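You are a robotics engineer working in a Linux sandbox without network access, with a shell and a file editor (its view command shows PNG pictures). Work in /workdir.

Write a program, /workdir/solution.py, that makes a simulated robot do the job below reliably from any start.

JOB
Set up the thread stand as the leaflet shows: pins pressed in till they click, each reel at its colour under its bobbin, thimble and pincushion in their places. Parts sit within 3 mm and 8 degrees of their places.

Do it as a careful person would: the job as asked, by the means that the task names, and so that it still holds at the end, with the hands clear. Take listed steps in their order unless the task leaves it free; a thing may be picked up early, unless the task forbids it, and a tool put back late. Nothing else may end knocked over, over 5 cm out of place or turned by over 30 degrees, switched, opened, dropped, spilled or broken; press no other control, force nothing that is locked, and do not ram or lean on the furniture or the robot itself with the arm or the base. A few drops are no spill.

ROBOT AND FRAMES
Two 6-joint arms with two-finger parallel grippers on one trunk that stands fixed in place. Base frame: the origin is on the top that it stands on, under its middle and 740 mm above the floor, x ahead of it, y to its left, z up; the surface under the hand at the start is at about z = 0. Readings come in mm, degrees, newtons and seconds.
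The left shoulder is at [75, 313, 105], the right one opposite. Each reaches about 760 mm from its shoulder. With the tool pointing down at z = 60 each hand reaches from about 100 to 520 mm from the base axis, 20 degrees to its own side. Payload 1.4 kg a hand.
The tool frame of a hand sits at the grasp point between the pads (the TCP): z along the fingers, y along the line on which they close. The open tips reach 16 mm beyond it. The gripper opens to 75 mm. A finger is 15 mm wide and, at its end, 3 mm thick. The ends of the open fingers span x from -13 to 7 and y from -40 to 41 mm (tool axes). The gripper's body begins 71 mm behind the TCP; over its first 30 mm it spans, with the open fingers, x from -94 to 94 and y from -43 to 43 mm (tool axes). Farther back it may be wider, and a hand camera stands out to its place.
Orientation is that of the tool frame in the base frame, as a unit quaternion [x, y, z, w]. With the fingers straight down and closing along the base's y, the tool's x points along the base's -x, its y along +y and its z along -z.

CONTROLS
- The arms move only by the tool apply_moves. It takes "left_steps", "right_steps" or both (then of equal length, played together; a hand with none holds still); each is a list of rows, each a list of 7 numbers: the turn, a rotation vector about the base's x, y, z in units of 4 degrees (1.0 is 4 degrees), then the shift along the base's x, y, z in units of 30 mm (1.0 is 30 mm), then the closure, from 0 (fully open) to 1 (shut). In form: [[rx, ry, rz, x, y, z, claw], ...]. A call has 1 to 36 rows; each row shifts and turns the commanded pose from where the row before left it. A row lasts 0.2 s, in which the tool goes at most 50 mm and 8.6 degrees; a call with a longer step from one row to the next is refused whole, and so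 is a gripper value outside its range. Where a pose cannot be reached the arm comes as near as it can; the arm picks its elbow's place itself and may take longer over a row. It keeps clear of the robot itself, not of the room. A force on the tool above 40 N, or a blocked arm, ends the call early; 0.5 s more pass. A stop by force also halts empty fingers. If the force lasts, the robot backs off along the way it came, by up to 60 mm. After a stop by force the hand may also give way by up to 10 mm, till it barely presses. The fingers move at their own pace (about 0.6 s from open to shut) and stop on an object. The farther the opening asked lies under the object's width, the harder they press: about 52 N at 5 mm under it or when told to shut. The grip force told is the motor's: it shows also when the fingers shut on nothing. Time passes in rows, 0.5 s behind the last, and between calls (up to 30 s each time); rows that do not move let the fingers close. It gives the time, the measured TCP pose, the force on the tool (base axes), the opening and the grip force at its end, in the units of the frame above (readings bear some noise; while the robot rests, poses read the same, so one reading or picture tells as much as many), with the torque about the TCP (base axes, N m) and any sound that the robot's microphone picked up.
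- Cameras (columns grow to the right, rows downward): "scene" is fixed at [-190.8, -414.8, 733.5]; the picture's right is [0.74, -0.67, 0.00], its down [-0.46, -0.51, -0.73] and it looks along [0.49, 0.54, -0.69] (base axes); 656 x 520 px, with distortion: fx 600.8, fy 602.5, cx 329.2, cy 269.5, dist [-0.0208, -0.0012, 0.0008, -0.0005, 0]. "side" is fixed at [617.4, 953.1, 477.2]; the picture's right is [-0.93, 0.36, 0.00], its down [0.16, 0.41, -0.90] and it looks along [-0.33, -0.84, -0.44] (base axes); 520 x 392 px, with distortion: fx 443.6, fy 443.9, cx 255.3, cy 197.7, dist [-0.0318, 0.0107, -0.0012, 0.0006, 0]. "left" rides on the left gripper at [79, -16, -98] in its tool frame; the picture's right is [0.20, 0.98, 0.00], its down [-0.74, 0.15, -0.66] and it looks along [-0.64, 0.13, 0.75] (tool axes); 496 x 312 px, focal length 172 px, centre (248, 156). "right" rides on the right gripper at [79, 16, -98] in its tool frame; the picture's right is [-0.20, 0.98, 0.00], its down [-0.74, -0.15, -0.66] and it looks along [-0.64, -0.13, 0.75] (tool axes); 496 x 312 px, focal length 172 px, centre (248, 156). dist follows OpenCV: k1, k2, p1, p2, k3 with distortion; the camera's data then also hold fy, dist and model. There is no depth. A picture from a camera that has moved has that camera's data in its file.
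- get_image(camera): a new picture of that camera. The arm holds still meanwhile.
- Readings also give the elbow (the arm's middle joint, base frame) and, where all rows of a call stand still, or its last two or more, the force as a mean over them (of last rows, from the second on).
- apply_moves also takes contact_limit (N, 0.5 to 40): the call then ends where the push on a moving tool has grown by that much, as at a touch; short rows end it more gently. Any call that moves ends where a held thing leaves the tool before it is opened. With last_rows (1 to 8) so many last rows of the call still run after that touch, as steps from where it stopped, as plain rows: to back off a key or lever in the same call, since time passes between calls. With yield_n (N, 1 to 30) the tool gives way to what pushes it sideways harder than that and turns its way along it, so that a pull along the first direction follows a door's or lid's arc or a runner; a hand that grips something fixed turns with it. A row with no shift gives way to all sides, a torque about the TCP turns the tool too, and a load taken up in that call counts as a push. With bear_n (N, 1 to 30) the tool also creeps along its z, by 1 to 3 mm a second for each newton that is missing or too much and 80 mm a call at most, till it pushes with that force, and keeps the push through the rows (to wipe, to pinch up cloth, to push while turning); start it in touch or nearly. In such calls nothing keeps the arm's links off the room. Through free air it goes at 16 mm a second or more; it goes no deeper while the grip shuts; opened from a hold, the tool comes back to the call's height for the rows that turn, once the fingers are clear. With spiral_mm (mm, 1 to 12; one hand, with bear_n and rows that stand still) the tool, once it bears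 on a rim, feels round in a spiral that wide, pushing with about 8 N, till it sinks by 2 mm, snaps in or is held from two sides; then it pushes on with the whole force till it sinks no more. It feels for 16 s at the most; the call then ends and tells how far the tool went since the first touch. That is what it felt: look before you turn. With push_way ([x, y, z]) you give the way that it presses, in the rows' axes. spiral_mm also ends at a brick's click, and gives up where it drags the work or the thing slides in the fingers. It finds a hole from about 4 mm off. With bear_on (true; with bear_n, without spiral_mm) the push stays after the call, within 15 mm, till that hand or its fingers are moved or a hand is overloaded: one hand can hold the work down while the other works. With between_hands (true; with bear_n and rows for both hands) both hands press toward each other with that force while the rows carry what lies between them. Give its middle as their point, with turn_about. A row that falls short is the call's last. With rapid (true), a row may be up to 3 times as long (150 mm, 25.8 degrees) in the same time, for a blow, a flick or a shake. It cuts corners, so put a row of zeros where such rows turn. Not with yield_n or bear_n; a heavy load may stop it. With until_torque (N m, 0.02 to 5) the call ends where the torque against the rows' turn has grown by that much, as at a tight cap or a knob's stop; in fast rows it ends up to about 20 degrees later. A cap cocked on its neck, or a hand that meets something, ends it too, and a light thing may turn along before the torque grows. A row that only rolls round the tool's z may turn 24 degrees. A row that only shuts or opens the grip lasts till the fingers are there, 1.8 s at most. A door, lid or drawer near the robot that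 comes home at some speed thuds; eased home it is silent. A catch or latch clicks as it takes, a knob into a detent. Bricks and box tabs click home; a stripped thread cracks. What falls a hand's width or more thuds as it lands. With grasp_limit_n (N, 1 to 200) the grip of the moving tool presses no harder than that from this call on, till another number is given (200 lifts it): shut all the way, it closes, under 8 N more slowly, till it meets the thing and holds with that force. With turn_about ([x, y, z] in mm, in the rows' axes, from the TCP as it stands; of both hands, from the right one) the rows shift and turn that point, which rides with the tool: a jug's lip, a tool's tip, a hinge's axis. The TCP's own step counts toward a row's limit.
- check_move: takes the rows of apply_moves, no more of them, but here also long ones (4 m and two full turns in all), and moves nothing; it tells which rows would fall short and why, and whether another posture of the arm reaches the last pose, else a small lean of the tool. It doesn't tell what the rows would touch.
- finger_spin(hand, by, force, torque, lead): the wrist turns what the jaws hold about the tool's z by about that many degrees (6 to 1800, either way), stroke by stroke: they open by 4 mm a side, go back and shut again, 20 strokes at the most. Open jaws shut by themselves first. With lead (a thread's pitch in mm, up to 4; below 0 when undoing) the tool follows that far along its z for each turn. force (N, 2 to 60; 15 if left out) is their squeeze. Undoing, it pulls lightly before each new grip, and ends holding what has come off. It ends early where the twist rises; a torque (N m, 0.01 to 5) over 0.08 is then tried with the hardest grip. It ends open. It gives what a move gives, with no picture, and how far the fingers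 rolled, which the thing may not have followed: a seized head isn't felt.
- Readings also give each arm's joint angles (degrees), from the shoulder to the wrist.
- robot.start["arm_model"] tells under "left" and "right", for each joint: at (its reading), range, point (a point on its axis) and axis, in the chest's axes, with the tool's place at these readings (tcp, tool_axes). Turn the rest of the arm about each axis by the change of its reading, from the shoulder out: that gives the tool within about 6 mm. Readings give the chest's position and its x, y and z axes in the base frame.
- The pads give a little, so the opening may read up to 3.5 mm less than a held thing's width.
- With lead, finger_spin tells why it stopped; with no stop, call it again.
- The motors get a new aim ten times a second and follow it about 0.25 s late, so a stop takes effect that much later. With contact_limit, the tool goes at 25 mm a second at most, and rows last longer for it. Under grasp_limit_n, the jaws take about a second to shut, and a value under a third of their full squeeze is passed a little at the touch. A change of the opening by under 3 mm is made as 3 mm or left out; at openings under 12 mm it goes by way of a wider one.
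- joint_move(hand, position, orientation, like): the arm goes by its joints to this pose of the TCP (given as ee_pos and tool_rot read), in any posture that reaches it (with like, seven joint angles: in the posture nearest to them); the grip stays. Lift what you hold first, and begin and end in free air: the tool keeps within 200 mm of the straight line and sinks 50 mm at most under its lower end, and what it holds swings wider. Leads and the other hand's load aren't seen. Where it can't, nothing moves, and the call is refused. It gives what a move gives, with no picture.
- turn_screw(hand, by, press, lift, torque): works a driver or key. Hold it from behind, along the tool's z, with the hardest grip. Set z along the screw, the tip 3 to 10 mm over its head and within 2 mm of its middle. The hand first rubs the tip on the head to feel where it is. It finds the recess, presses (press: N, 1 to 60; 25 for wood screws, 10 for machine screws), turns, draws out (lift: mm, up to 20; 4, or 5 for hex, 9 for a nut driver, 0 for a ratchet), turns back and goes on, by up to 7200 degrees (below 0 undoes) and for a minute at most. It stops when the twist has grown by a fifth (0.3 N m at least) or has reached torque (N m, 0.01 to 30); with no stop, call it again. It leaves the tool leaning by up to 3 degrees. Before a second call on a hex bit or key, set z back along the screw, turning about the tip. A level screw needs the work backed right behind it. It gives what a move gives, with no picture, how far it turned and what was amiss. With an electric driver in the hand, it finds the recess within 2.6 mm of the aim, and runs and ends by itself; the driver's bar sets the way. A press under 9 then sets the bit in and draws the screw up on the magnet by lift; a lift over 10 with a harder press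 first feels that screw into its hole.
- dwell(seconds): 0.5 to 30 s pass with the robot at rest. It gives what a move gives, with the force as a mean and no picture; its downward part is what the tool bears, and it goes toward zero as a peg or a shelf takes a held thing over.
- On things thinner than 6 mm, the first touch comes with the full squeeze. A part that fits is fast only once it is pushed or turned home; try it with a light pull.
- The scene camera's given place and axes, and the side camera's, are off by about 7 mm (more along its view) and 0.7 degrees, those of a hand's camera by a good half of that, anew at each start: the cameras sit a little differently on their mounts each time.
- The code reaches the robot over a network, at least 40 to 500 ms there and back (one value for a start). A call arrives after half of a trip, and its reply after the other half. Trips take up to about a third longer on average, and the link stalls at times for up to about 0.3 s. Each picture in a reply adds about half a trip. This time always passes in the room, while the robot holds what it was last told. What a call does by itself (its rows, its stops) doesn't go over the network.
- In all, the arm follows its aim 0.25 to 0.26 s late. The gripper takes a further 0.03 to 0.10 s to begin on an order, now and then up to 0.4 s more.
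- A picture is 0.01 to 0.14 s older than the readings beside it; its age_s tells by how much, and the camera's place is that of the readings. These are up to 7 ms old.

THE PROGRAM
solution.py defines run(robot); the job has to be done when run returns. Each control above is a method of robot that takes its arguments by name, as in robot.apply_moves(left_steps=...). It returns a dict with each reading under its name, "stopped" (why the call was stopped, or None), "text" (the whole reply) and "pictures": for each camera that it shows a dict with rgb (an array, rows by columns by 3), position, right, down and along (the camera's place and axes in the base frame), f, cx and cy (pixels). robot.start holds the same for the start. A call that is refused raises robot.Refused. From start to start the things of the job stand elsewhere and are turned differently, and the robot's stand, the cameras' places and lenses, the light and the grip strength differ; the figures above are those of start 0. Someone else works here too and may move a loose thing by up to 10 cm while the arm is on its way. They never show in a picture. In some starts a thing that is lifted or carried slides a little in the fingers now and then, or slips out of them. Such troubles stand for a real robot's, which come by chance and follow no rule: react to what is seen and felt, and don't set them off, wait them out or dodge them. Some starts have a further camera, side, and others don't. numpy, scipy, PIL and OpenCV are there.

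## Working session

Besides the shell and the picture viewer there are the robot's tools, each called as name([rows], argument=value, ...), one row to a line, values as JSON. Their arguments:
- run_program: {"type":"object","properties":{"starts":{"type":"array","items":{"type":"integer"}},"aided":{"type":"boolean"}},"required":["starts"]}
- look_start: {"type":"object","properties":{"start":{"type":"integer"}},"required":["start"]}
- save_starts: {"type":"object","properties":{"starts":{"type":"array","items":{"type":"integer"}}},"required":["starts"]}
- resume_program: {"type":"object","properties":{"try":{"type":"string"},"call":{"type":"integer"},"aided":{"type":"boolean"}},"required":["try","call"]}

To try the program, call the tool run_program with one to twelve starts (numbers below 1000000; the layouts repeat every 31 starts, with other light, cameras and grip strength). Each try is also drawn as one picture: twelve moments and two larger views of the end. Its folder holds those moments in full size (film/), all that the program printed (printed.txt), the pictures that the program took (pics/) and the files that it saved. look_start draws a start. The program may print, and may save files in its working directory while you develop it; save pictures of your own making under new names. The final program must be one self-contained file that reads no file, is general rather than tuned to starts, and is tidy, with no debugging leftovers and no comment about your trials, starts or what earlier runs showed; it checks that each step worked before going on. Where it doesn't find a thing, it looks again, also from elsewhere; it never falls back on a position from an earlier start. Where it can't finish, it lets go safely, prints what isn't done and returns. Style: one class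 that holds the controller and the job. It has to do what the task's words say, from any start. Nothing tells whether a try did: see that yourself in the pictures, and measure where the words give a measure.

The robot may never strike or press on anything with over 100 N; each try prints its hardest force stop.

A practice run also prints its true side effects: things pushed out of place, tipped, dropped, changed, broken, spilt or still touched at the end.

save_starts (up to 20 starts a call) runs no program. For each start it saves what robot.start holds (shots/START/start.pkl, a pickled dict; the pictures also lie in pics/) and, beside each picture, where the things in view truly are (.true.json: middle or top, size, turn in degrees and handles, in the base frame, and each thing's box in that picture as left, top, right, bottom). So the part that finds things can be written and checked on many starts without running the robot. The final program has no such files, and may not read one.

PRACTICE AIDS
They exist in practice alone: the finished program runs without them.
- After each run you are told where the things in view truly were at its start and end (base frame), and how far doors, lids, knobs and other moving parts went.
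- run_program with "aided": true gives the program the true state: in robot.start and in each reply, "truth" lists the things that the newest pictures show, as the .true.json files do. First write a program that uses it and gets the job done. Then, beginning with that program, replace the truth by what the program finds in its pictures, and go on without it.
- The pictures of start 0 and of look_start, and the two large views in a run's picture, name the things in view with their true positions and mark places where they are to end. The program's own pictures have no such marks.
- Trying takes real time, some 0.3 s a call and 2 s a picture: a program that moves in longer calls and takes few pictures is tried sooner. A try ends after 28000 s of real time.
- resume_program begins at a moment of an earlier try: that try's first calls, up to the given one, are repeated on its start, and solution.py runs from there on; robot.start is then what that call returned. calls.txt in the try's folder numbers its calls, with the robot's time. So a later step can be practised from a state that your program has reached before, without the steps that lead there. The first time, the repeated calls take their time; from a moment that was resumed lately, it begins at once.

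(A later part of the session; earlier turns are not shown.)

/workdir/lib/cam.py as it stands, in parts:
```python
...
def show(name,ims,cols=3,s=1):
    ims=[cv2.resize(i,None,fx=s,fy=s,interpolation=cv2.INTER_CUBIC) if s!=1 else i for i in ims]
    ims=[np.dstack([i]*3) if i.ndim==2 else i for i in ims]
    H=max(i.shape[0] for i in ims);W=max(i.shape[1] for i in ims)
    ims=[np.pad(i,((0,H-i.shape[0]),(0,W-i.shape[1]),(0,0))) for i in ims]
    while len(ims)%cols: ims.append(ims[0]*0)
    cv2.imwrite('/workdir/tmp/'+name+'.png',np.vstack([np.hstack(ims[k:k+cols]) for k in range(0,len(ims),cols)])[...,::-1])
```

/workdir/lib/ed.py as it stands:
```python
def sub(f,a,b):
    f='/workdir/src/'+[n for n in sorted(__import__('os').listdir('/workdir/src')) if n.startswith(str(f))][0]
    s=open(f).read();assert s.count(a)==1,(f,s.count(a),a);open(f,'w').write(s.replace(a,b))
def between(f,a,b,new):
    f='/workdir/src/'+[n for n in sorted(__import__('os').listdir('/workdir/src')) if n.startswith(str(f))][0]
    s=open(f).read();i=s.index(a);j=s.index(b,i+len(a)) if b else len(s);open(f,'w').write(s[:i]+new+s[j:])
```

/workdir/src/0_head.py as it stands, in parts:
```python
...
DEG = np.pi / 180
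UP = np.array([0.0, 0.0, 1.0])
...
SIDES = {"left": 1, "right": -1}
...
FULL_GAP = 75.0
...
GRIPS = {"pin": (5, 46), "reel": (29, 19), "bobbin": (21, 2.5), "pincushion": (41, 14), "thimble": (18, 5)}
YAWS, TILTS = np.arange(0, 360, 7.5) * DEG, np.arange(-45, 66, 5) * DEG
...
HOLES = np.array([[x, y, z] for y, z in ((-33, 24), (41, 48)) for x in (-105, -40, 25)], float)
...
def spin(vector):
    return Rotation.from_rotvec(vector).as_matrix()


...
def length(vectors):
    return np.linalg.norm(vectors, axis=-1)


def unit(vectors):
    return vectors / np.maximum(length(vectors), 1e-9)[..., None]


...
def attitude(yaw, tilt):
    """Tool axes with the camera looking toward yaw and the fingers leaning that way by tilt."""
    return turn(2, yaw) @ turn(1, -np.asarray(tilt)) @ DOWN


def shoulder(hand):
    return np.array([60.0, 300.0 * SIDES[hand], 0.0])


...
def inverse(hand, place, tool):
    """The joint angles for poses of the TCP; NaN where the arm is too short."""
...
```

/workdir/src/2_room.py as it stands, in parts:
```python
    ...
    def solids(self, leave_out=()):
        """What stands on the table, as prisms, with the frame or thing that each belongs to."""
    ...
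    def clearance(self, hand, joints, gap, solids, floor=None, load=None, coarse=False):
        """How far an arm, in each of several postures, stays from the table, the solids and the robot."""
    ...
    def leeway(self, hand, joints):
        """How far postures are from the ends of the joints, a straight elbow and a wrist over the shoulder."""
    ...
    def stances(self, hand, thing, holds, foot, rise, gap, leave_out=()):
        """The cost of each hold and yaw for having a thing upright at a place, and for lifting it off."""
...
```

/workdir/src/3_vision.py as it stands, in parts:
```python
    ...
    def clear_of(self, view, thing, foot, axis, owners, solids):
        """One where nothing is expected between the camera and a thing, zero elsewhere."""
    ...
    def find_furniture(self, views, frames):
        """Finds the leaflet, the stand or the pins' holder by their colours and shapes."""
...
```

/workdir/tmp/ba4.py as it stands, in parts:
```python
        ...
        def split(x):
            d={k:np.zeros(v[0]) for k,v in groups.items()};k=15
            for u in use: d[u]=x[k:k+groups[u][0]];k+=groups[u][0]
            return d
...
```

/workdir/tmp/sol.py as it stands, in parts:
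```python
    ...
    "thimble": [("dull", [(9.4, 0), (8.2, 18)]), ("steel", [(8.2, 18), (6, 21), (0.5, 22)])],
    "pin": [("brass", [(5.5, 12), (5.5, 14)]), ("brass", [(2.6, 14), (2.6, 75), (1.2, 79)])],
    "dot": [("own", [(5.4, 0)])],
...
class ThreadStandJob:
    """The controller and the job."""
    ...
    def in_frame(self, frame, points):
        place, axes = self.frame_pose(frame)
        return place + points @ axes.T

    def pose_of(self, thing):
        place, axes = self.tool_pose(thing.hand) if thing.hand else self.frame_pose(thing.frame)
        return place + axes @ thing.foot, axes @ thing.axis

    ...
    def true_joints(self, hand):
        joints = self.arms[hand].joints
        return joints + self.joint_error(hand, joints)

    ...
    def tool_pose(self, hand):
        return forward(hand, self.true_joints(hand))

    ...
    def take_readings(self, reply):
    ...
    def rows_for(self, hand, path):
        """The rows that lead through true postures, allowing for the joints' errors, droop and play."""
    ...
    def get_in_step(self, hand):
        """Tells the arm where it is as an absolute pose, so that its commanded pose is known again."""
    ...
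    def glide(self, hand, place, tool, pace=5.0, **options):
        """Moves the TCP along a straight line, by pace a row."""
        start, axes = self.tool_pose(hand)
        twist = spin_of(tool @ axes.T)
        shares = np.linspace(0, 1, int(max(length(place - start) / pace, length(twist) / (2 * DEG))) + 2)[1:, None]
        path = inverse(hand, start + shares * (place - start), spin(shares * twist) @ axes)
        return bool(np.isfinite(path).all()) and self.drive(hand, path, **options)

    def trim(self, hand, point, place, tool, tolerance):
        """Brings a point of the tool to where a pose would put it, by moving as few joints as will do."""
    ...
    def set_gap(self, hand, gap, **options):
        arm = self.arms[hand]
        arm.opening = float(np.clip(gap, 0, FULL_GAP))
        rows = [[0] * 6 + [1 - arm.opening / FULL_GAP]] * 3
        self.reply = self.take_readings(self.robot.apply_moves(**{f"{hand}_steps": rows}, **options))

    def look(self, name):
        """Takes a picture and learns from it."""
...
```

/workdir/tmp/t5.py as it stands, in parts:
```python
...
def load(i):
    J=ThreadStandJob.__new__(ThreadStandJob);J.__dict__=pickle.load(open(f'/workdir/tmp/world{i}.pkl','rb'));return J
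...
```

```bash
cd /workdir; pkill -f t5.py
cat > src/5_job.py <<'E'
    # ---------------------------------------------------------------- finding everything

    def park(self, hand):
        goal = np.radians([75 * SIDES[hand], -33, 20, -10, 0, 0])
        return np.abs(self.true_joints(hand) - goal).max() < 6 * DEG or self.travel(hand, goal)

    def fixed_views(self):
        return [self.view_of(name, self.robot.get_image(camera=name)["pictures"][name]) for name in self.cameras]

    def survey(self):
        """Finds the furniture with the fixed cameras, then looks around with both hands."""
        views = [self.view_of(name, self.robot.start["pictures"][name]) for name in self.cameras]
        for hand in SIDES:
            self.get_in_step(hand)
            self.look(hand)
            start = self.true_joints(hand)
            self.drive(hand, np.linspace(start, start - [0, 22 * DEG, 0, 0, 0, 0], 9)[1:])
            self.travel(hand, np.radians([0, -33, 20, -10, 0, 0]))
        views += self.fixed_views()
        for hand in SIDES:
            self.park(hand)
        views += self.fixed_views()
        self.find_furniture(views, [self.stand, self.leaflet])
        for view in views[::-1]:
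            self.see(view)
        for view in views:
            self.aim(view)
        self.find_furniture(views, [self.holder])
        for hand in SIDES:
            for bearing, out, yaw, tilt in LOOKOUTS:
                self.look_from(hand, bearing * SIDES[hand] * DEG, out, yaw * SIDES[hand] * DEG, tilt * DEG)
            self.park(hand)
        for view in self.fixed_views():
            self.see(view)

    def look_from(self, hand, bearing, out, yaw, tilt):
        for height in (185, 170, 155):
            place = shoulder(hand) + [out * np.cos(bearing), out * np.sin(bearing), height]
            joints = inverse(hand, place, attitude(bearing + yaw, tilt))
            if self.leeway(hand, joints) > 2 * DEG:
                if self.clearance(hand, joints[None], FULL_GAP, self.solids()[1]) > 25 and self.travel(hand, joints):
                    self.look(hand)
                return

    # ---------------------------------------------------------------- taking and placing

    def see_load(self, view, thing):
        """Measures how the held thing sits in the fingers."""
        place, tool = view.tool
        foot, axis = self.pose_of(thing)
        clear = self.clear_of(view, thing, foot, axis, *self.solids())
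        slack = np.diag([1, 0.6, 1, DEG, 1.5 * DEG, DEG]) @ np.kron(np.eye(2), tool.T)
        fit = self.fit(view, thing, foot, axis, clear, slack, place)
        self.note("load", fit and (fit.amounts, fit.support))
        if fit and fit.support > 0.3:
            thing.foot, thing.axis = (fit.foot - place) @ tool, fit.axis @ tool

    def plan(self, thing, target, rise):
        """The hand, tool axes and hold with which to take a thing so that it can be set down at a target."""
        holds, options = self.holds(thing), []
        gap = GRIPS[thing.kind][0] + 16
        for hand in SIDES:
            take, tools = self.stances(hand, thing, holds, self.pose_of(thing)[0], self.lift(thing), gap)
            if np.isfinite(take).any():
                give = self.stances(hand, thing, holds, target, rise, gap - 4)[0]
                cost = take + (give.min(1) + ((TILTS - 10 * DEG) / (25 * DEG)) ** 2)[:, None]
                i, j = np.unravel_index(cost.argmin(), cost.shape)
                options.append(Record(cost=cost[i, j], hand=hand, tool=tools[i, j], hold=holds[1][i], gap=gap))
        return min(options, key=lambda option: option.cost, default=None)

    @staticmethod
    def lift(thing):
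        return max(thing.height - GRIPS[thing.kind][1] + 12, 28)

    def take(self, thing, plan):
        hand, tool, arm = plan.hand, plan.tool, self.arms[plan.hand]

        def above(rise):
            return self.pose_of(thing)[0] - tool @ plan.hold + rise * UP

        self.park(next(name for name in SIDES if name != hand))
        self.set_gap(hand, plan.gap)
        if not self.travel(hand, inverse(hand, above(self.lift(thing)), tool)):
            return False
        for rise in (self.lift(thing), self.lift(thing) - 8, 0, 0):
            self.glide(hand, above(rise), tool)
            miss = self.trim(hand, plan.hold, above(rise), tool, 1.0)
            view = self.look(hand)
            self.note("take", rise, miss, thing in view.seen, above(rise) - self.tool_pose(hand)[0])
        self.set_gap(hand, 0)
        foot, axis = self.pose_of(thing)
        place, tool = self.tool_pose(hand)
        thing.hand, thing.foot, thing.axis, arm.load = hand, (foot - place) @ tool, axis @ tool, thing
        self.note("shut", arm.gap, self.reply[f"{hand}_grip_force"], thing.foot, thing.axis)
        thing.foot[1], thing.axis = 0, unit(thing.axis * [1, 0, 1])
        self.look(hand)
        self.glide(hand, place + self.lift(thing) * UP, tool, 3)
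        self.look(hand)
        return True

    def upright(self, thing, tool):
        """The tool axes nearest to the given ones with which the held thing is upright."""
        lean = np.cross(tool @ thing.axis, UP)
        return spin(unit(lean) * np.arctan2(length(lean), (tool @ thing.axis)[2])) @ tool

    def carry(self, thing, seat, rise):
        hand = thing.hand
        holds = self.upright(thing, self.tool_pose(hand)[1])[None], thing.foot[None]
        cost, tools = self.stances(hand, thing, holds, self.in_frame(self.stand, seat), rise, self.arms[hand].gap + 12)
        tool = tools[0, cost.argmin()]
        place = self.in_frame(self.stand, seat) + rise * UP - tool @ thing.foot
        self.travel(hand, inverse(hand, place, tool))
        self.look(hand)
        return tool

    def hover(self, thing, seat, rise, tool, tolerance):
        hand = thing.hand
        tool = self.upright(thing, tool)
        place = self.in_frame(self.stand, seat) + rise * UP - tool @ thing.foot
        self.glide(hand, place, tool, 3)
        miss = self.trim(hand, thing.foot, place, tool, tolerance)
        self.look(hand)
        off = self.pose_of(thing)[0] - self.in_frame(self.stand, seat)
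        self.note("hover", rise, miss, off, self.pose_of(thing)[1] / DEG)
        return off

E
cat > src/6_work.py <<'E'
    def note(self, *words):
        pass


def run(robot):
    ThreadStandJob(robot).work()
E
sed -i 's/^YAWS, TILTS.*/&\n\n# Where a hand looks around: bearing and distance from its shoulder, turn and tilt of the tool.\nLOOKOUTS = [(85, 230, 0, 10), (45, 230, 0, 10), (5, 230, 0, 10), (-35, 230, 0, 10), (-70, 200, 0, 10),\n            (-50, 230, -85, 8), (-25, 330, 0, 25), (-15, 240, 85, 8), (15, 320, 0, 25), (25, 230, -85, 8),\n            (60, 230, 85, 8)]/' src/0_head.py
cat > src/dev.py <<'E'


import pickle, time, traceback, os
np.set_printoptions(precision=2, suppress=True, linewidth=200)
class Spy:
    def __init__(s, robot): s.r, s.n, s.start, s.Refused, s.truth, s.log = robot, 0, robot.start, robot.Refused, None, []
    def __getattr__(s, name):
        def call(**k):
            s.n += 1
            r = getattr(s.r, name)(**k)
            if name == 'get_image' and r.get('truth'): s.truth = r['truth']
            s.log.append((s.n, name, k, {a: b for a, b in r.items() if a != 'pictures'}))
            return r
        return call
class Dev(ThreadStandJob):
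    def __init__(s, robot):
        s.out = open('notes.txt', 'w'); s.snaps = open('snaps.pkl', 'wb'); s.t0 = time.time()
        super().__init__(Spy(robot))
    def note(s, *w):
        f = lambda a: '%.2f' % a if isinstance(a, float) else '(' + ' '.join(map(f, a)) + ')' if isinstance(a, tuple) else str(a)
        print('#%d' % s.robot.n, *map(f, w), file=s.out, flush=True)
    def dump(s): return {k: v for k, v in s.__dict__.items() if k not in ('robot', 'out', 'snaps', 'reply')}
    def view_of(s, name, picture):
        pickle.dump((s.robot.n, name, {k: v for k, v in picture.items() if k != 'rgb'}, s.dump(), s.robot.truth), s.snaps)
        return super().view_of(name, picture)
    def drive(s, hand, path, touching=False, **o):
        ok = super().drive(hand, path, touching, **o)
        if not ok: s.note('DRIVE', s.reply['stopped'], s.reply['text'][:200])
        return ok
    def travel(s, hand, goal):
        ok = super().travel(hand, goal)
        if not ok: s.note('NO TRAVEL', hand, goal / DEG)
        return ok
    def restore(s, path, call):
        with open(path, 'rb') as f:
            while True:
                n, _, _, d, _ = pickle.load(f)
                if n == call: break
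        s.__dict__.update(d); s.robot.n = n; s.t0 = time.time()
    def go(s):
        try: s.main()
        except Exception: print(traceback.format_exc()[-900:])
        s.note('real', time.time() - s.t0, 'cpu', time.process_time())
        pickle.dump((s.robot.log, s.dump()), open('log.pkl', 'wb')); s.snaps.close()
    def main(s): s.work()
def run(robot): Dev(robot).go()
E
cat > mk.py <<'E'
import sys,glob
s=''.join(open(f).read() for f in sorted(glob.glob('/workdir/src/[0-9]*.py')))
for a in sys.argv[1:]: s+=open(a).read()
compile(s,'s','exec');open('/workdir/solution.py','w').write(s)
E
cat > tmp/x1.py <<'E'
def main(s):
    s.survey()
    s.note('known',[(t.name,t.sightings) for t in s.parts],[a.tips_seen for a in s.arms.values()])
    for k in range(2):
        t=s.pins[k];seat=HOLES[k]-12*UP
        plan=s.plan(t,s.in_frame(s.stand,seat),24);h=plan.hand;s.note('plan',plan.cost,h,plan.tool[2])
        s.take(t,plan)
        tool=s.carry(t,seat,24)
        for rise in (22,15,15): s.hover(t,seat,rise,tool,.6)
        p,R=s.tool_pose(h)
        for d in range(2,32,2):
            q=inverse(h,p-d*UP,R);a=s.arms[h]
            if d==2: cmd=s.rows_for(h,[inverse(h,p-e*UP,R) for e in range(2,32,2)])
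            r=s.reply=s.take_readings(s.robot.apply_moves(**{h+'_steps':[cmd[0][d//2-1].tolist()]}));a.command=cmd[1][d//2-1]
            s.note(d,s.pose_of(t)[0]-s.in_frame(s.stand,seat),s.pose_of(t)[1]/DEG,r[h+'_ft_force'],r['stopped'],[x for x in r['text'].split('\n') if 'ound' in x or 'lick' in x])
            if d%6==0: s.look(h)
            if r['stopped']: break
        s.glide(h,*s.tool_pose(h),touching=True)
        s.set_gap(h,20);t.hand=None;s.arms[h].load=None;t.frame,t.foot,t.axis=s.stand,seat,UP
        s.look(h)
        p,R=s.tool_pose(h);s.glide(h,p+45*UP,R);s.look(h)
Dev.main=main
E
python mk.py src/dev.py tmp/x1.py
```

```text
(no output)
```

run_program(starts=[9], aided=true)

```text
start 9: the program ran to its end; ended at 337 s after 189 calls; force stops 0; side effects: none; picture: runs/010_start9/film.png
truly, at the start (base frame, mm): thread stand middle [229.0, -66.0, 24.0], turned 179.0 degrees; red cotton reel middle [308.0, 74.0, 21.0], turned -59.0 degrees; red wound bobbin middle [111.0, -419.0, 6.0], turned 84.0 degrees; yellow cotton reel middle [337.0, 190.0, 21.0], turned -118.0 degrees; yellow wound bobbin middle [231.0, -464.0, 6.0], turned -56.0 degrees; green cotton reel middle [345.0, 286.0, 21.0], turned -83.0 degrees; green wound bobbin middle [111.0, -232.0, 6.0], turned 1.0 degrees; blue cotton reel middle [153.0, 106.0, 21.0], turned 151.0 degrees; blue wound bobbin middle [232.0, -406.0, 6.0], turned 157.0 degrees; purple cotton reel middle [218.0, 153.0, 21.0], turned 34.0 degrees; purple wound bobbin middle [158.0, -426.0, 6.0], turned -160.0 degrees; pink cotton reel middle [247.0, 280.0, 21.0], turned -80.0 degrees; pink wound bobbin middle [305.0, -190.0, 6.0], turned -113.0 degrees; steel thimble middle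 [68.0, 66.0, 11.0], turned -150.0 degrees; red pincushion middle [166.0, 224.0, 19.0], turned -78.0 degrees; brass reel pin middle [415.0, -332.0, 48.0], turned -102.0 degrees
truly, at the end (base frame, mm): thread stand middle [229.0, -66.0, 24.0], turned 179.0 degrees; red cotton reel middle [308.0, 74.0, 21.0], turned -59.0 degrees; red wound bobbin middle [111.0, -419.0, 6.0], turned 84.0 degrees; yellow cotton reel middle [337.0, 190.0, 21.0], turned -118.0 degrees; yellow wound bobbin middle [231.0, -464.0, 6.0], turned -56.0 degrees; green cotton reel middle [345.0, 286.0, 21.0], turned -83.0 degrees; green wound bobbin middle [111.0, -232.0, 6.0], turned 1.0 degrees; blue cotton reel middle [153.0, 106.0, 21.0], turned 151.0 degrees; blue wound bobbin middle [232.0, -406.0, 6.0], turned 157.0 degrees; purple cotton reel middle [218.0, 153.0, 21.0], turned 34.0 degrees; purple wound bobbin middle [158.0, -426.0, 6.0], turned -160.0 degrees; pink cotton reel middle [247.0, 280.0, 21.0], turned -80.0 degrees; pink wound bobbin middle [305.0, -190.0, 6.0], turned -113.0 degrees; steel thimble middle [68.0, 66.0, 11.0], turned -150.0 degrees; red pincushion middle [166.0, 224.0, 19.0], turned -78.0 degrees; brass reel pin middle [335.0, -36.0, 50.0], turned -51.0 degrees
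```

```bash
cd /workdir; cut -c1-330 runs/010_start9/notes.txt; ls -la runs/010_start9 | head -12
```

```text
#65 known [('pin 1', 4), ('pin 2', 4), ('pin 3', 3), ('pin 4', 3), ('pin 5', 4), ('pin 6', 3), ('red reel', 13), ('yellow reel', 14), ('green reel', 13), ('blue reel', 11), ('purple reel', 10), ('pink reel', 7), ('red bobbin', 6), ('yellow bobbin', 10), ('green bobbin', 7), ('blue bobbin', 10), ('purple bobbin', 6), ('pink bobbi
#65 plan 0.00 right [-0.17  0.   -0.98]
#71 take 45 0.84 True [-1.18  0.9   0.99]
#73 take 37 0.91 True [-0.07  1.28  1.41]
#75 take 0 0.35 True [-0.18  0.14 -0.38]
#77 take 0 0.95 True [-0.25 -0.63  1.19]
#78 shut 3.90 58.00 [ 7.45 -0.82 61.41] [-0.17  0.   -0.99]
#79 load ([-0.84  1.18  0.03  0.96 -0.02 -0.34] 0.70005804)
#81 load ([ 0.22 -0.5  -0.47 -0.33  0.82  0.12] 0.8008682)
#83 load ([-0.22  0.26 -0.02 -0.03  0.48 -0.02] 0.64652437)
#91 load ([-0.26 -0.09  0.02  0.24 -0.01 -0.03] 0.65564543)
#91 hover 22 0.39 [ 0.7  -0.38 21.14] [-0.29  0.32 57.29]
#95 load ([ 0.04  0.13  0.32  0.36 -0.28 -0.08] 0.69027007)
#95 hover 15 0.59 [ 0.61 -0.41 14.82] [-0.78  0.13 57.29]
#100 load ([-0.12  0.21  0.03  0.22  0.24 -0.07] 0.6113388)
#100 hover 15 0.57 [-0.41 -0.84 14.32] [ 0.27  0.22 57.29]
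#101 2 [ 1.35  1.22 13.76] [-0.08 -0.13 57.3 ] [-0.4, 0.4, -0.3] None []
#102 4 [ 0.92  0.65 11.59] [ 0.03 -0.07 57.3 ] [0.2, 0.3, -0.3] None []
#103 6 [ 0.69  0.62 10.15] [-0.   -0.05 57.3 ] [0.3, 0.1, 1.2] None []
#104 load ([-0.15  0.13  0.05 -0.13  0.26  0.03] 0.62748426)
#105 8 [ 0.12 -0.7   9.61] [ 0.43  0.3  57.29] [0.3, 0.5, 0.9] None []
#106 10 [ 0.01 -0.33  8.65] [ 0.42  0.28 57.29] [0.2, 0.0, 2.4] None []
#107 12 [ 0.13 -0.3   7.88] [ 0.41  0.23 57.29] [-0.4, 0.9, 3.5] None []
#108 load ([-0.28  0.09 -0.02  0.03  0.28  0.01] 0.61998737)
#109 14 [ 0.04 -0.62  7.5 ] [ 0.63  0.57 57.29] [0.3, 0.2, 4.5] None []
#110 16 [ 0.24 -0.47  5.23] [ 0.57  0.51 57.29] [0.6, 0.1, 5.3] None []
#111 18 [ 0.34 -0.43  4.53] [ 0.55  0.47 57.29] [-0.3, 0.7, 6.3] None []
#112 load ([-0.46  0.44 -0.15 -0.48  0.11  0.1 ] 0.646152)
#113 20 [-0.21  0.09  4.92] [ 0.99  0.29 57.29] [-0.4, 0.4, 6.0] None []
#114 22 [-0.4   0.49  4.27] [ 0.9   0.12 57.29] [-0.1, 0.9, 7.4] None []
#115 24 [-0.37  0.64  3.84] [ 0.87  0.07 57.29] [-0.2, 1.7, 8.9] None []
#116 load ([-0.2  -0.23 -0.14  0.17  0.25  0.02] 0.668052)
#117 26 [-0.04 -0.19  3.55] [ 0.89  0.39 57.29] [0.2, 0.8, 9.6] None []
#118 28 [-0.04 -0.08  3.37] [ 0.82  0.31 57.29] [-0.4, 1.0, 10.2] None []
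#119 30 [-0.17  0.38 -0.36] [ 0.76  0.2  57.29] [-0.2, 0.6, 7.5] None []
#120 load ([-0.17  0.02  0.07  0.5   0.45 -0.15] 0.6291503)
#125 plan 0.00 right [-0.17  0.   -0.98]
#133 take 45 0.26 True [-1.16  0.09 -0.12]
#135 take 37 0.84 True [ 0.29 -0.25  0.58]
#137 take 0 0.98 True [-0.21  0.05 -0.91]
#140 take 0 0.77 True [-0.69  0.36  0.67]
#141 shut 3.90 58.00 [ 8.8   0.02 62.18] [-0.18  0.   -0.98]
#142 load ([-1.13  1.37 -0.18  1.19 -0.11 -0.36] 0.68638086)
#144 load ([ 0.47  0.73  0.62  0.4   0.16 -0.17] 0.74178606)
#146 load ([-0.    0.08  0.3  -0.09 -0.07 -0.  ] 0.8095238)
#152 load ([-0.26 -0.21  0.06 -0.2  -0.28  0.06] 0.78571427)
#152 hover 22 0.57 [ 0.26 -0.53 20.9 ] [-0.06 -0.27 57.3 ]
#160 load ([-0.28 -0.2   0.03 -0.1   0.15  0.05] 0.7809403)
#160 hover 15 0.63 [ 0.08 -0.15 13.85] [ 0.02  0.2  57.3 ]
#164 load ([-0.06  0.07  0.33  0.15 -0.   -0.03] 0.7581216)
#164 hover 15 0.35 [-0.02 -0.41 14.21] [-0.3   0.08 57.29]
#165 2 [-0.36 -0.79 12.03] [-0.25  0.1  57.3 ] [1.5, 1.0, 0.1] None []
#166 4 [-0.69 -0.7  11.28] [-0.19  0.12 57.3 ] [-1.1, 0.5, 2.6] None []
#167 6 [-0.69 -0.71 11.19] [-0.19  0.13 57.3 ] [-0.1, 1.3, 4.5] None []
#168 load ([ 0.12 -0.04  0.31  0.12  0.32 -0.02] 0.7635177)
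#169 8 [-0.82 -1.55 11.24] [-0.05  0.62 57.29] [-0.4, 0.4, 6.7] None []
#170 10 [-0.8  -1.53 11.11] [-0.08  0.59 57.29] [0.0, 1.0, 8.0] None []
#171 12 [-0.68 -1.56 11.02] [-0.05  0.58 57.29] [0.2, 1.2, 9.4] None []
#172 load ([-0.41 -0.09  0.02 -0.14 -0.13  0.04] 0.7899718)
#173 14 [-0.5  -0.84 11.34] [-0.15  0.26 57.29] [-0.4, 0.7, 9.1] None []
#174 16 [-0.51 -0.63 11.29] [-0.24  0.07 57.3 ] [-0.9, 1.1, 10.8] None []
#175 18 [-0.13 -0.45 11.08] [-0.36 -0.05 57.29] [1.1, 0.3, 11.4] None []
#176 load ([-0.21  0.07  0.21  0.04 -0.05 -0.03] 0.75579655)
#177 20 [-0.13 -0.53 11.19] [-0.5  -0.24 57.29] [-0.8, 0.8, 12.1] None []
#178 22 [-0.15 -0.39 11.15] [-0.62 -0.39 57.29] [0.0, 0.5, 13.4] None []
#179 24 [-0.09 -0.26 11.05] [-0.58 -0.47 57.29] [-1.0, -0.3, 13.6] None []
#180 load ([ 0.07 -0.1   0.26  0.04  0.32 -0.  ] 0.7804183)
#181 26 [-0.1  -0.72 10.55] [-0.58 -0.36 57.29] [-1.5, 0.2, 15.6] None []
#182 28 [-0.2  -0.63 10.46] [-0.57 -0.36 57.29] [-1.1, -0.9, 16.6] None []
#183 30 [-0.36 -0.48 10.39] [-0.58 -0.44 57.29] [-1.1, -1.6, 17.6] None []
#184 load ([-0.14 -0.03  0.12 -0.16  0.02  0.02] 0.66654074)
#189 real 165.26 cpu 22.45
total 11584
drwxr-xr-x  4 agent agent    4096 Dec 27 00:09 .
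drwxr-xr-x 12 agent agent    4096 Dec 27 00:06 ..
-rw-r--r--  1 agent agent    4257 Jan  1  1970 calls.txt
drwxr-xr-x  2 agent agent    4096 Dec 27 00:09 film
-rw-r--r--  1 agent agent 1487475 Jan  1  1970 film.png
-rw-r--r--  1 agent agent  894313 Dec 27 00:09 log.pkl
-rw-r--r--  1 agent agent    4813 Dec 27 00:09 notes.txt
drwxr-xr-x  2 agent agent    4096 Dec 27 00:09 pics
-rw-r--r--  1 agent agent       0 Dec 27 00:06 printed.txt
-rw-r--r--  1 agent agent 9366923 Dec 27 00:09 snaps.pkl
-rw-r--r--  1 agent agent   71703 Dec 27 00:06 solution.py
```

```bash
cd /workdir; wc -c src/*.py
cat >> lib/dev.py <<'E'
def rundir(n): return sorted(glob.glob(f'/workdir/runs/{n}*'))[-1] if isinstance(n,str) else sorted(glob.glob(f'/workdir/runs/{n:03d}_*'))[-1]
def snaps(run,calls=None,names=None):
    d=rundir(run)
    with open(d+'/snaps.pkl','rb') as f:
        while True:
            try: n,name,pic,st,tr=pickle.load(f)
            except Exception: return
            if calls is not None and n not in calls or names and name not in names: continue
            fn=f'{d}/pics/{n:03d}_{name}.png'
            if not os.path.exists(fn): continue
            pic['rgb']=cv2.imread(fn)[...,::-1].copy()
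            J=ThreadStandJob.__new__(ThreadStandJob);J.__dict__=st;J.n=n;J.truth=tr
            J.robot=Record(get_image=lambda camera,p=pic:{'pictures':{camera:p}},n=n)
            yield J,name,pic
def logof(run): return pickle.load(open(rundir(run)+'/log.pkl','rb'))
E
cat > tmp/sv.py <<'E'
"sv.py run calls [scale x0 y0 x1 y1] [raw]"
import sys;sys.path[:0]=['/workdir/lib']
from dev import *
a=sys.argv;raw='raw' in a;a=[x for x in a if x!='raw'];calls=list(map(int,a[2].split(',')));s=float(a[3]) if len(a)>3 else 1;box=list(map(int,a[4:8])) or None
ims=[];R=[]
for J,name,pic in snaps(a[1],calls):
    v=J.look(name);ims.append(draw(J,v,s,box,not box))
    im=pic['rgb'][box[1]:box[3],box[0]:box[2]] if box else pic['rgb'];R.append(cv2.resize(im,None,fx=s,fy=s,interpolation=cv2.INTER_CUBIC))
cols=max(1,min(len(ims),int(1600//ims[0].shape[1])))
show('a',R+ims if raw else ims,cols)
E
python tmp/sv.py 010 100,120,164,184 4 200 60 300 190 raw; python - <<'E'
import sys;sys.path[:0]=['/workdir/lib']
from dev import *
L,_=logof(10)
for e in L[117:119]: print(e[0],e[3].keys(),e[3]['text'][:900])
E
```

```text
11406 src/0_head.py
 9714 src/1_filter.py
10446 src/2_room.py
24676 src/3_vision.py
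 5823 src/4_motion.py
 6170 src/5_job.py
   92 src/6_work.py
 2173 src/dev.py
70500 total
118 dict_keys(['stopped', 'text', 'time_s', 'left_ee_pos', 'left_tool_rot', 'left_ft_force', 'left_moment', 'left_finger_gap', 'left_grip_force', 'left_joint angles', 'left_elbow', 'right_ee_pos', 'right_tool_rot', 'right_ft_force', 'right_moment', 'right_finger_gap', 'right_grip_force', 'right_joint angles', 'right_elbow', "right joints allow a turn about the tool's z of", 'chest position', 'chest axes', 'truth']) time_s: 253.8
left_ee_pos: [94.1, 437.7, 199.2]
left_tool_rot: [-0.589, 0.786, 0.114, 0.147]
left_ft_force: [0.1, 0.6, 0.2]
left_moment: [0.01, 0.0, 0.05]
left_finger_gap: 74.9
left_grip_force: 0.1
left_joint angles: [-76.0, -34.5, 0.0, 110.8, 82.1, 89.5, -2.2]
left_elbow: [29.0, 173.9, 323.0]
right_ee_pos: [335.4, -46.5, 74.0]
right_tool_rot: [-0.382, 0.92, 0.048, 0.073]
right_ft_force: [-0.4, 1.0, 10.2]
right_moment: [-0.05, 0.02, -0.03]
right_finger_gap: 3.9
right_grip_force: 58.0
right_joint angles: [41.9, 23.8, 0.0, 86.4, 60.1, 87.6, -2.9]
right_elbow: [154.1, -215.0, 347.1]
right joints allow a turn about the tool's z of: [120.0, -120.0]
chest position: [0.0, -0.1, 104.8]
chest axes: [[1.0, 0.0, 0.0001], [0.0, 1.0, 0.0], [-0.0001, 0.0, 1.0]]
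119 dict_keys(['stopped', 'text', 'time_s', 'left_ee_pos', 'left_tool_rot', 'left_ft_force', 'left_moment', 'left_finger_gap', 'left_grip_force', 'left_joint angles', 'left_elbow', 'right_ee_pos', 'right_tool_rot', 'right_ft_force', 'right_moment', 'right_finger_gap', 'right_grip_force', 'right_joint angles', 'right_elbow', "right joints allow a turn about the tool's z of", 'chest position', 'chest axes', 'heard', 'truth']) time_s: 254.7
left_ee_pos: [94.1, 437.7, 199.2]
left_tool_rot: [-0.589, 0.786, 0.114, 0.147]
left_ft_force: [-0.2, 0.5, 0.9]
left_moment: [-0.03, 0.02, 0.02]
left_finger_gap: 74.9
left_grip_force: 0.1
left_joint angles: [-76.0, -34.5, 0.0, 110.8, 82.1, 89.5, -2.2]
left_elbow: [29.0, 173.9, 323.0]
right_ee_pos: [335.2, -46.3, 70.3]
right_tool_rot: [-0.382, 0.92, 0.048, 0.073]
right_ft_force: [-0.2, 0.6, 7.5]
right_moment: [-0.05, 0.07, 0.02]
right_finger_gap: 3.9
right_grip_force: 57.5
right_joint angles: [41.9, 23.8, 0.0, 87.3, 59.1, 87.6, -2.9]
right_elbow: [154.1, -215.0, 347.1]
right joints allow a turn about the tool's z of: [120.0, -120.0]
chest position: [0.0, -0.1, 104.8]
chest axes: [[1.0, 0.0, 0.0001], [0.0, 1.0, 0.0], [-0.0001, 0.0, 1.0]]
heard: snap
```

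View /workdir/tmp/a.png

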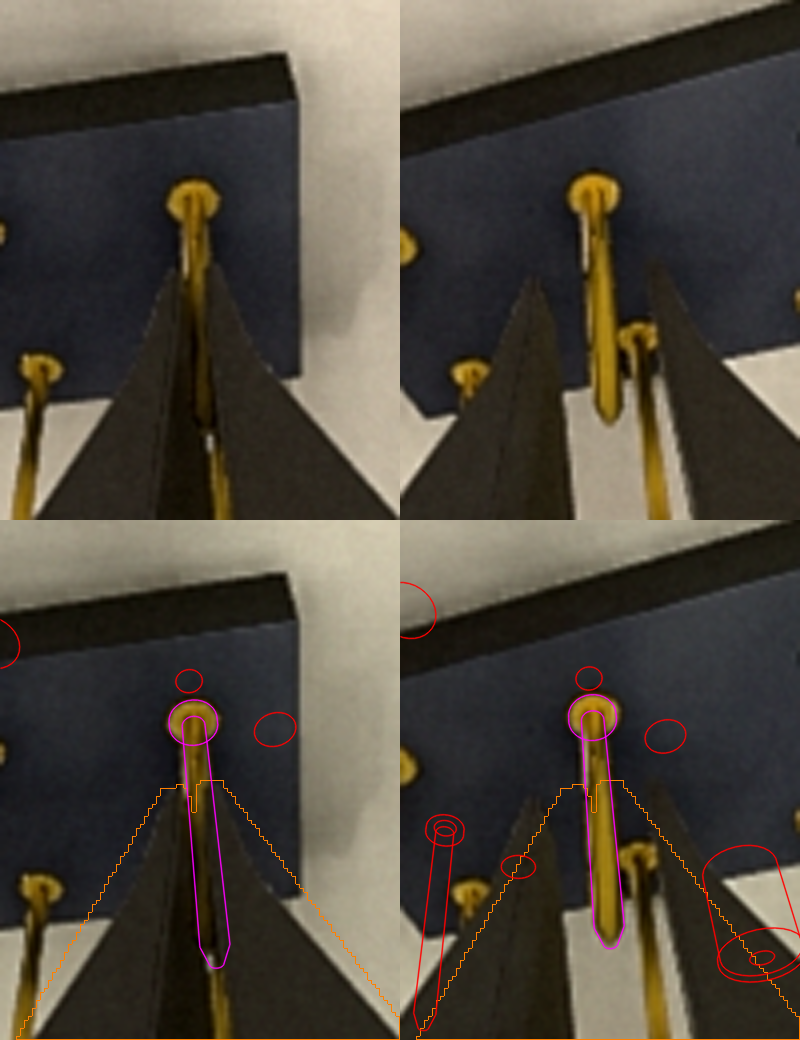

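```bash
cd /workdir; ls runs/010_start9/pics/*.png | xargs -n1 basename | tr '\n' ' ' | cut -c1-1500; echo; grep -n get_image runs/010_start9/calls.txt | head -12 | tr '\n' '|'; python - <<'E'
import sys;sys.path[:0]=['/workdir/lib']
from dev import *
L,_=logof(10);print([e[0] for e in L if e[1]=='get_image'])
E
```

```text
000_left.png 000_right.png 000_scene.png 000_side.png 002_left.png 007_right.png 012_scene.png 013_side.png 017_scene.png 018_side.png 021_left.png 023_left.png 026_left.png 028_left.png 031_left.png 034_left.png 037_left.png 040_left.png 043_left.png 046_left.png 050_left.png 054_right.png 057_right.png 059_right.png 062_right.png 064_right.png 067_right.png 070_right.png 072_right.png 075_right.png 078_right.png 082_right.png 084_scene.png 085_side.png 092_right.png 094_right.png 096_right.png 098_right.png 100_right.png 103_right.png 106_right.png 114_right.png 119_right.png 124_right.png 128_right.png 132_right.png 137_right.png 141_right.png 145_right.png 148_right.png 151_right.png 160_right.png 162_right.png 164_right.png 167_right.png 169_right.png 171_right.png 174_right.png 180_right.png 188_right.png 193_right.png 197_right.png 201_right.png 205_right.png 209_right.png 214_right.png 217_right.png 219_right.png 

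2:2 1.1 s get_image|6:6 9.1 s get_image|10:10 21.6 s get_image|11:11 21.9 s get_image|14:14 31.3 s get_image|15:15 31.7 s get_image|17:17 44.1 s get_image|19:19 47.8 s get_image|21:21 51.3 s get_image|23:23 54.9 s get_image|25:25 58.7 s get_image|27:27 65.0 s get_image|[2, 6, 10, 11, 14, 15, 17, 19, 21, 23, 25, 27, 29, 31, 33, 35, 38, 41, 43, 45, 47, 49, 51, 53, 55, 57, 59, 62, 64, 65, 71, 73, 75, 77, 79, 81, 83, 91, 95, 100, 104, 108, 112, 116, 120, 123, 125, 133, 135, 137, 140, 142, 144, 146, 152, 160, 164, 168, 172, 176, 180, 184, 187, 189]
```

```bash
cd /workdir; python - <<'E'
s=open('lib/dev.py').read()
s=s.replace("""    d=rundir(run)
    with""","""    d=rundir(run)
    files=sorted([f for f in glob.glob(d+'/pics/*.png') if not os.path.basename(f).startswith('000_')],key=lambda f:int(os.path.basename(f).split('_')[0]))
    gi=[int(l.split()[0]) for l in open(d+'/calls.txt') if 'get_image' in l];fmap=dict(zip(gi[::-1],files[::-1]))
    with""").replace("fn=f'{d}/pics/{n:03d}_{name}.png'","fn=fmap.get(n,'') if n else f'{d}/pics/000_{name}.png'")
open('lib/dev.py','w').write(s)
E
python tmp/sv.py 010 100,120,164,184 5 220 70 300 160 raw
```

```text
(no output)
```

View /workdir/tmp/a.png

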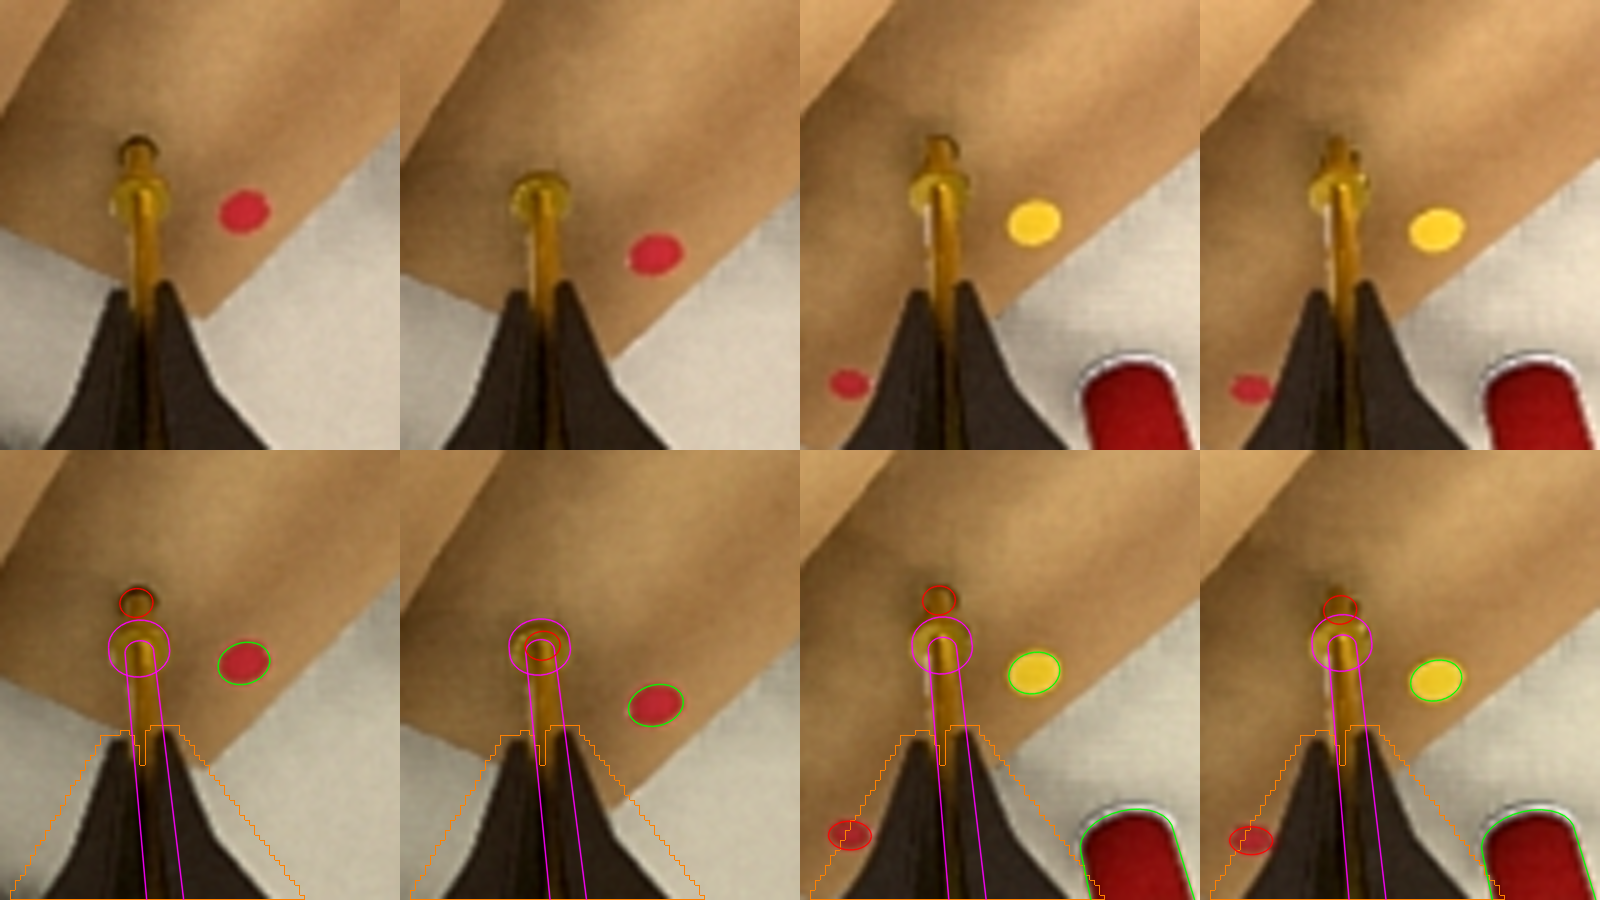

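```bash
cd /workdir
PYTHONPATH=lib python - <<'E'
from ed import *
sub(0,'''    "pin": [("brass", [(5.5, 12), (5.5, 14)]), ("brass", [(2.6, 14), (2.6, 75), (1.2, 79)])],''','''    "pin": [("brass", [(5.4, 13.5), (5.4, 15)]), ("brass", [(2.6, 15), (2.6, 75), (1.2, 79)])],''')
E
cat > tmp/x2.py <<'E'
def heard(s): return s.reply.get('heard')
def let_go(s,t,seat,rise):
    h=t.hand;a=s.arms[h]
    s.set_gap(h,a.gap+13);t.hand=None;a.load=None;t.frame,t.foot,t.axis,t.done=s.stand,seat,UP,True
    s.look(h);p,R=s.tool_pose(h);s.glide(h,p+rise*UP,R);v=s.look(h);s.note('placed',t.name,t in v.seen)
def main(s):
    s.restore('/workdir/runs/010_start9/snaps.pkl',65) if 0 else s.survey()
    offs=[(0,0),(1.5,0),(0,-2.5),(-2.5,2),(0,0),(0,0)]
    for k in range(6):
        t=s.pins[k];seat=HOLES[k]-13.5*UP
        plan=s.plan(t,s.in_frame(s.stand,seat),24);h=plan.hand;s.note('plan',plan.cost,h,plan.tool[2])
        s.take(t,plan)
        tool=s.carry(t,seat,24);a=s.arms[h]
        for rise in (22,16): s.hover(t,seat+[*offs[k],0],rise,tool,.6)
        t0=s.reply['time_s']
        r=s.reply=s.take_readings(s.robot.apply_moves(**{h+'_steps':[[0]*6+[1]]*3},bear_n=20,spiral_mm=5,push_way=[0,0,-1]))
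        s.note('SPIRAL',r['time_s']-t0,s.pose_of(t)[0]-s.in_frame(s.stand,seat),s.pose_of(t)[1]/DEG,r[h+'_ft_force'],r['stopped'],heard(s),[x for x in r['text'].split('\n') if not x.startswith(('left','right','chest','time','truth'))])
        s.look(h);a.command=a.joints+a.bias
        r=s.reply=s.take_readings(s.robot.dwell(seconds=.5));s.note('after',r[h+'_ft_force'],s.pose_of(t)[0]-s.in_frame(s.stand,seat))
        s.get_in_step(h);s.note('step',s.pose_of(t)[0]-s.in_frame(s.stand,seat))
        let_go(s,t,seat,45)
    for t,seat,top in [(s.reels[0],HOLES[0]+1.5*UP,64),(s.reels[3],HOLES[3]+1.5*UP,64),(s.bobbins[0],HOLES[0]+43.5*UP,22),(s.bobbins[3],HOLES[3]+43.5*UP,22),(s.cushion,RECESS,10),(s.thimble,PEG,14)]:
        if not t.frame.known: s.note('unknown',t.name);continue
        plan=s.plan(t,s.in_frame(s.stand,seat),top+10);h=plan.hand;s.note('plan',t.name,plan.cost,h,plan.tool[2])
        s.take(t,plan)
        tool=s.carry(t,seat,top+10);a=s.arms[h]
        for rise in (top+8,top+3): s.hover(t,seat,rise,tool,.6)
        for rise in [top-6,*np.linspace(top-6,1,4)[1:]]:
            tool=s.upright(t,tool)
            s.glide(h,s.in_frame(s.stand,seat)+rise*UP-tool@t.foot,tool,3,touching=True);s.look(h)
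            s.note('down',rise,s.pose_of(t)[0]-s.in_frame(s.stand,seat),s.reply[h+'_ft_force'],heard(s))
        let_go(s,t,seat,top+10)
Dev.main=main
E
python mk.py src/dev.py tmp/x2.py
```

```text
(no output)
```

run_program(starts=[9], aided=true)

```text
start 9: the program ran to its end; ended at 1041 s after 580 calls; force stops 0; side effects: none; picture: runs/011_start9/film.png
truly, at the start (base frame, mm): thread stand middle [229.0, -66.0, 24.0], turned 179.0 degrees; red cotton reel middle [308.0, 74.0, 21.0], turned -59.0 degrees; red wound bobbin middle [111.0, -419.0, 6.0], turned 84.0 degrees; yellow cotton reel middle [337.0, 190.0, 21.0], turned -118.0 degrees; yellow wound bobbin middle [231.0, -464.0, 6.0], turned -56.0 degrees; green cotton reel middle [345.0, 286.0, 21.0], turned -83.0 degrees; green wound bobbin middle [111.0, -232.0, 6.0], turned 1.0 degrees; blue cotton reel middle [153.0, 106.0, 21.0], turned 151.0 degrees; blue wound bobbin middle [232.0, -406.0, 6.0], turned 157.0 degrees; purple cotton reel middle [218.0, 153.0, 21.0], turned 34.0 degrees; purple wound bobbin middle [158.0, -426.0, 6.0], turned -160.0 degrees; pink cotton reel middle [247.0, 280.0, 21.0], turned -80.0 degrees; pink wound bobbin middle [305.0, -190.0, 6.0], turned -113.0 degrees; steel thimble middle [68.0, 66.0, 11.0], turned -150.0 degrees; red pincushion middle [166.0, 224.0, 19.0], turned -78.0 degrees; brass reel pin middle [415.0, -332.0, 48.0], turned -102.0 degrees
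truly, at the end (base frame, mm): thread stand middle [229.0, -66.0, 24.0], turned 179.0 degrees; red cotton reel middle [334.0, -35.0, 47.0], turned -66.0 degrees; red wound bobbin middle [111.0, -419.0, 6.0], turned 84.0 degrees; yellow cotton reel middle [337.0, 190.0, 21.0], turned -118.0 degrees; yellow wound bobbin middle [231.0, -464.0, 6.0], turned -56.0 degrees; green cotton reel middle [304.0, 269.0, 21.0], turned 175.0 degrees; green wound bobbin middle [111.0, -232.0, 6.0], turned 1.0 degrees; blue cotton reel middle [422.0, -34.0, 14.0], turned 137.0 degrees; blue wound bobbin middle [432.0, -120.0, 10.0], turned -105.0 degrees; purple cotton reel middle [218.0, 153.0, 21.0], turned 34.0 degrees; purple wound bobbin middle [158.0, -426.0, 6.0], turned -160.0 degrees; pink cotton reel middle [247.0, 280.0, 21.0], turned -80.0 degrees; pink wound bobbin middle [305.0, -190.0, 6.0], turned -113.0 degrees; steel thimble middle [68.0, 66.0, 11.0], turned -150.0 degrees; red pincushion middle [131.0, -100.0, 57.0], turned -77.0 degrees; brass reel pin middle [335.0, -34.0, 50.0], turned -50.0 degrees
```

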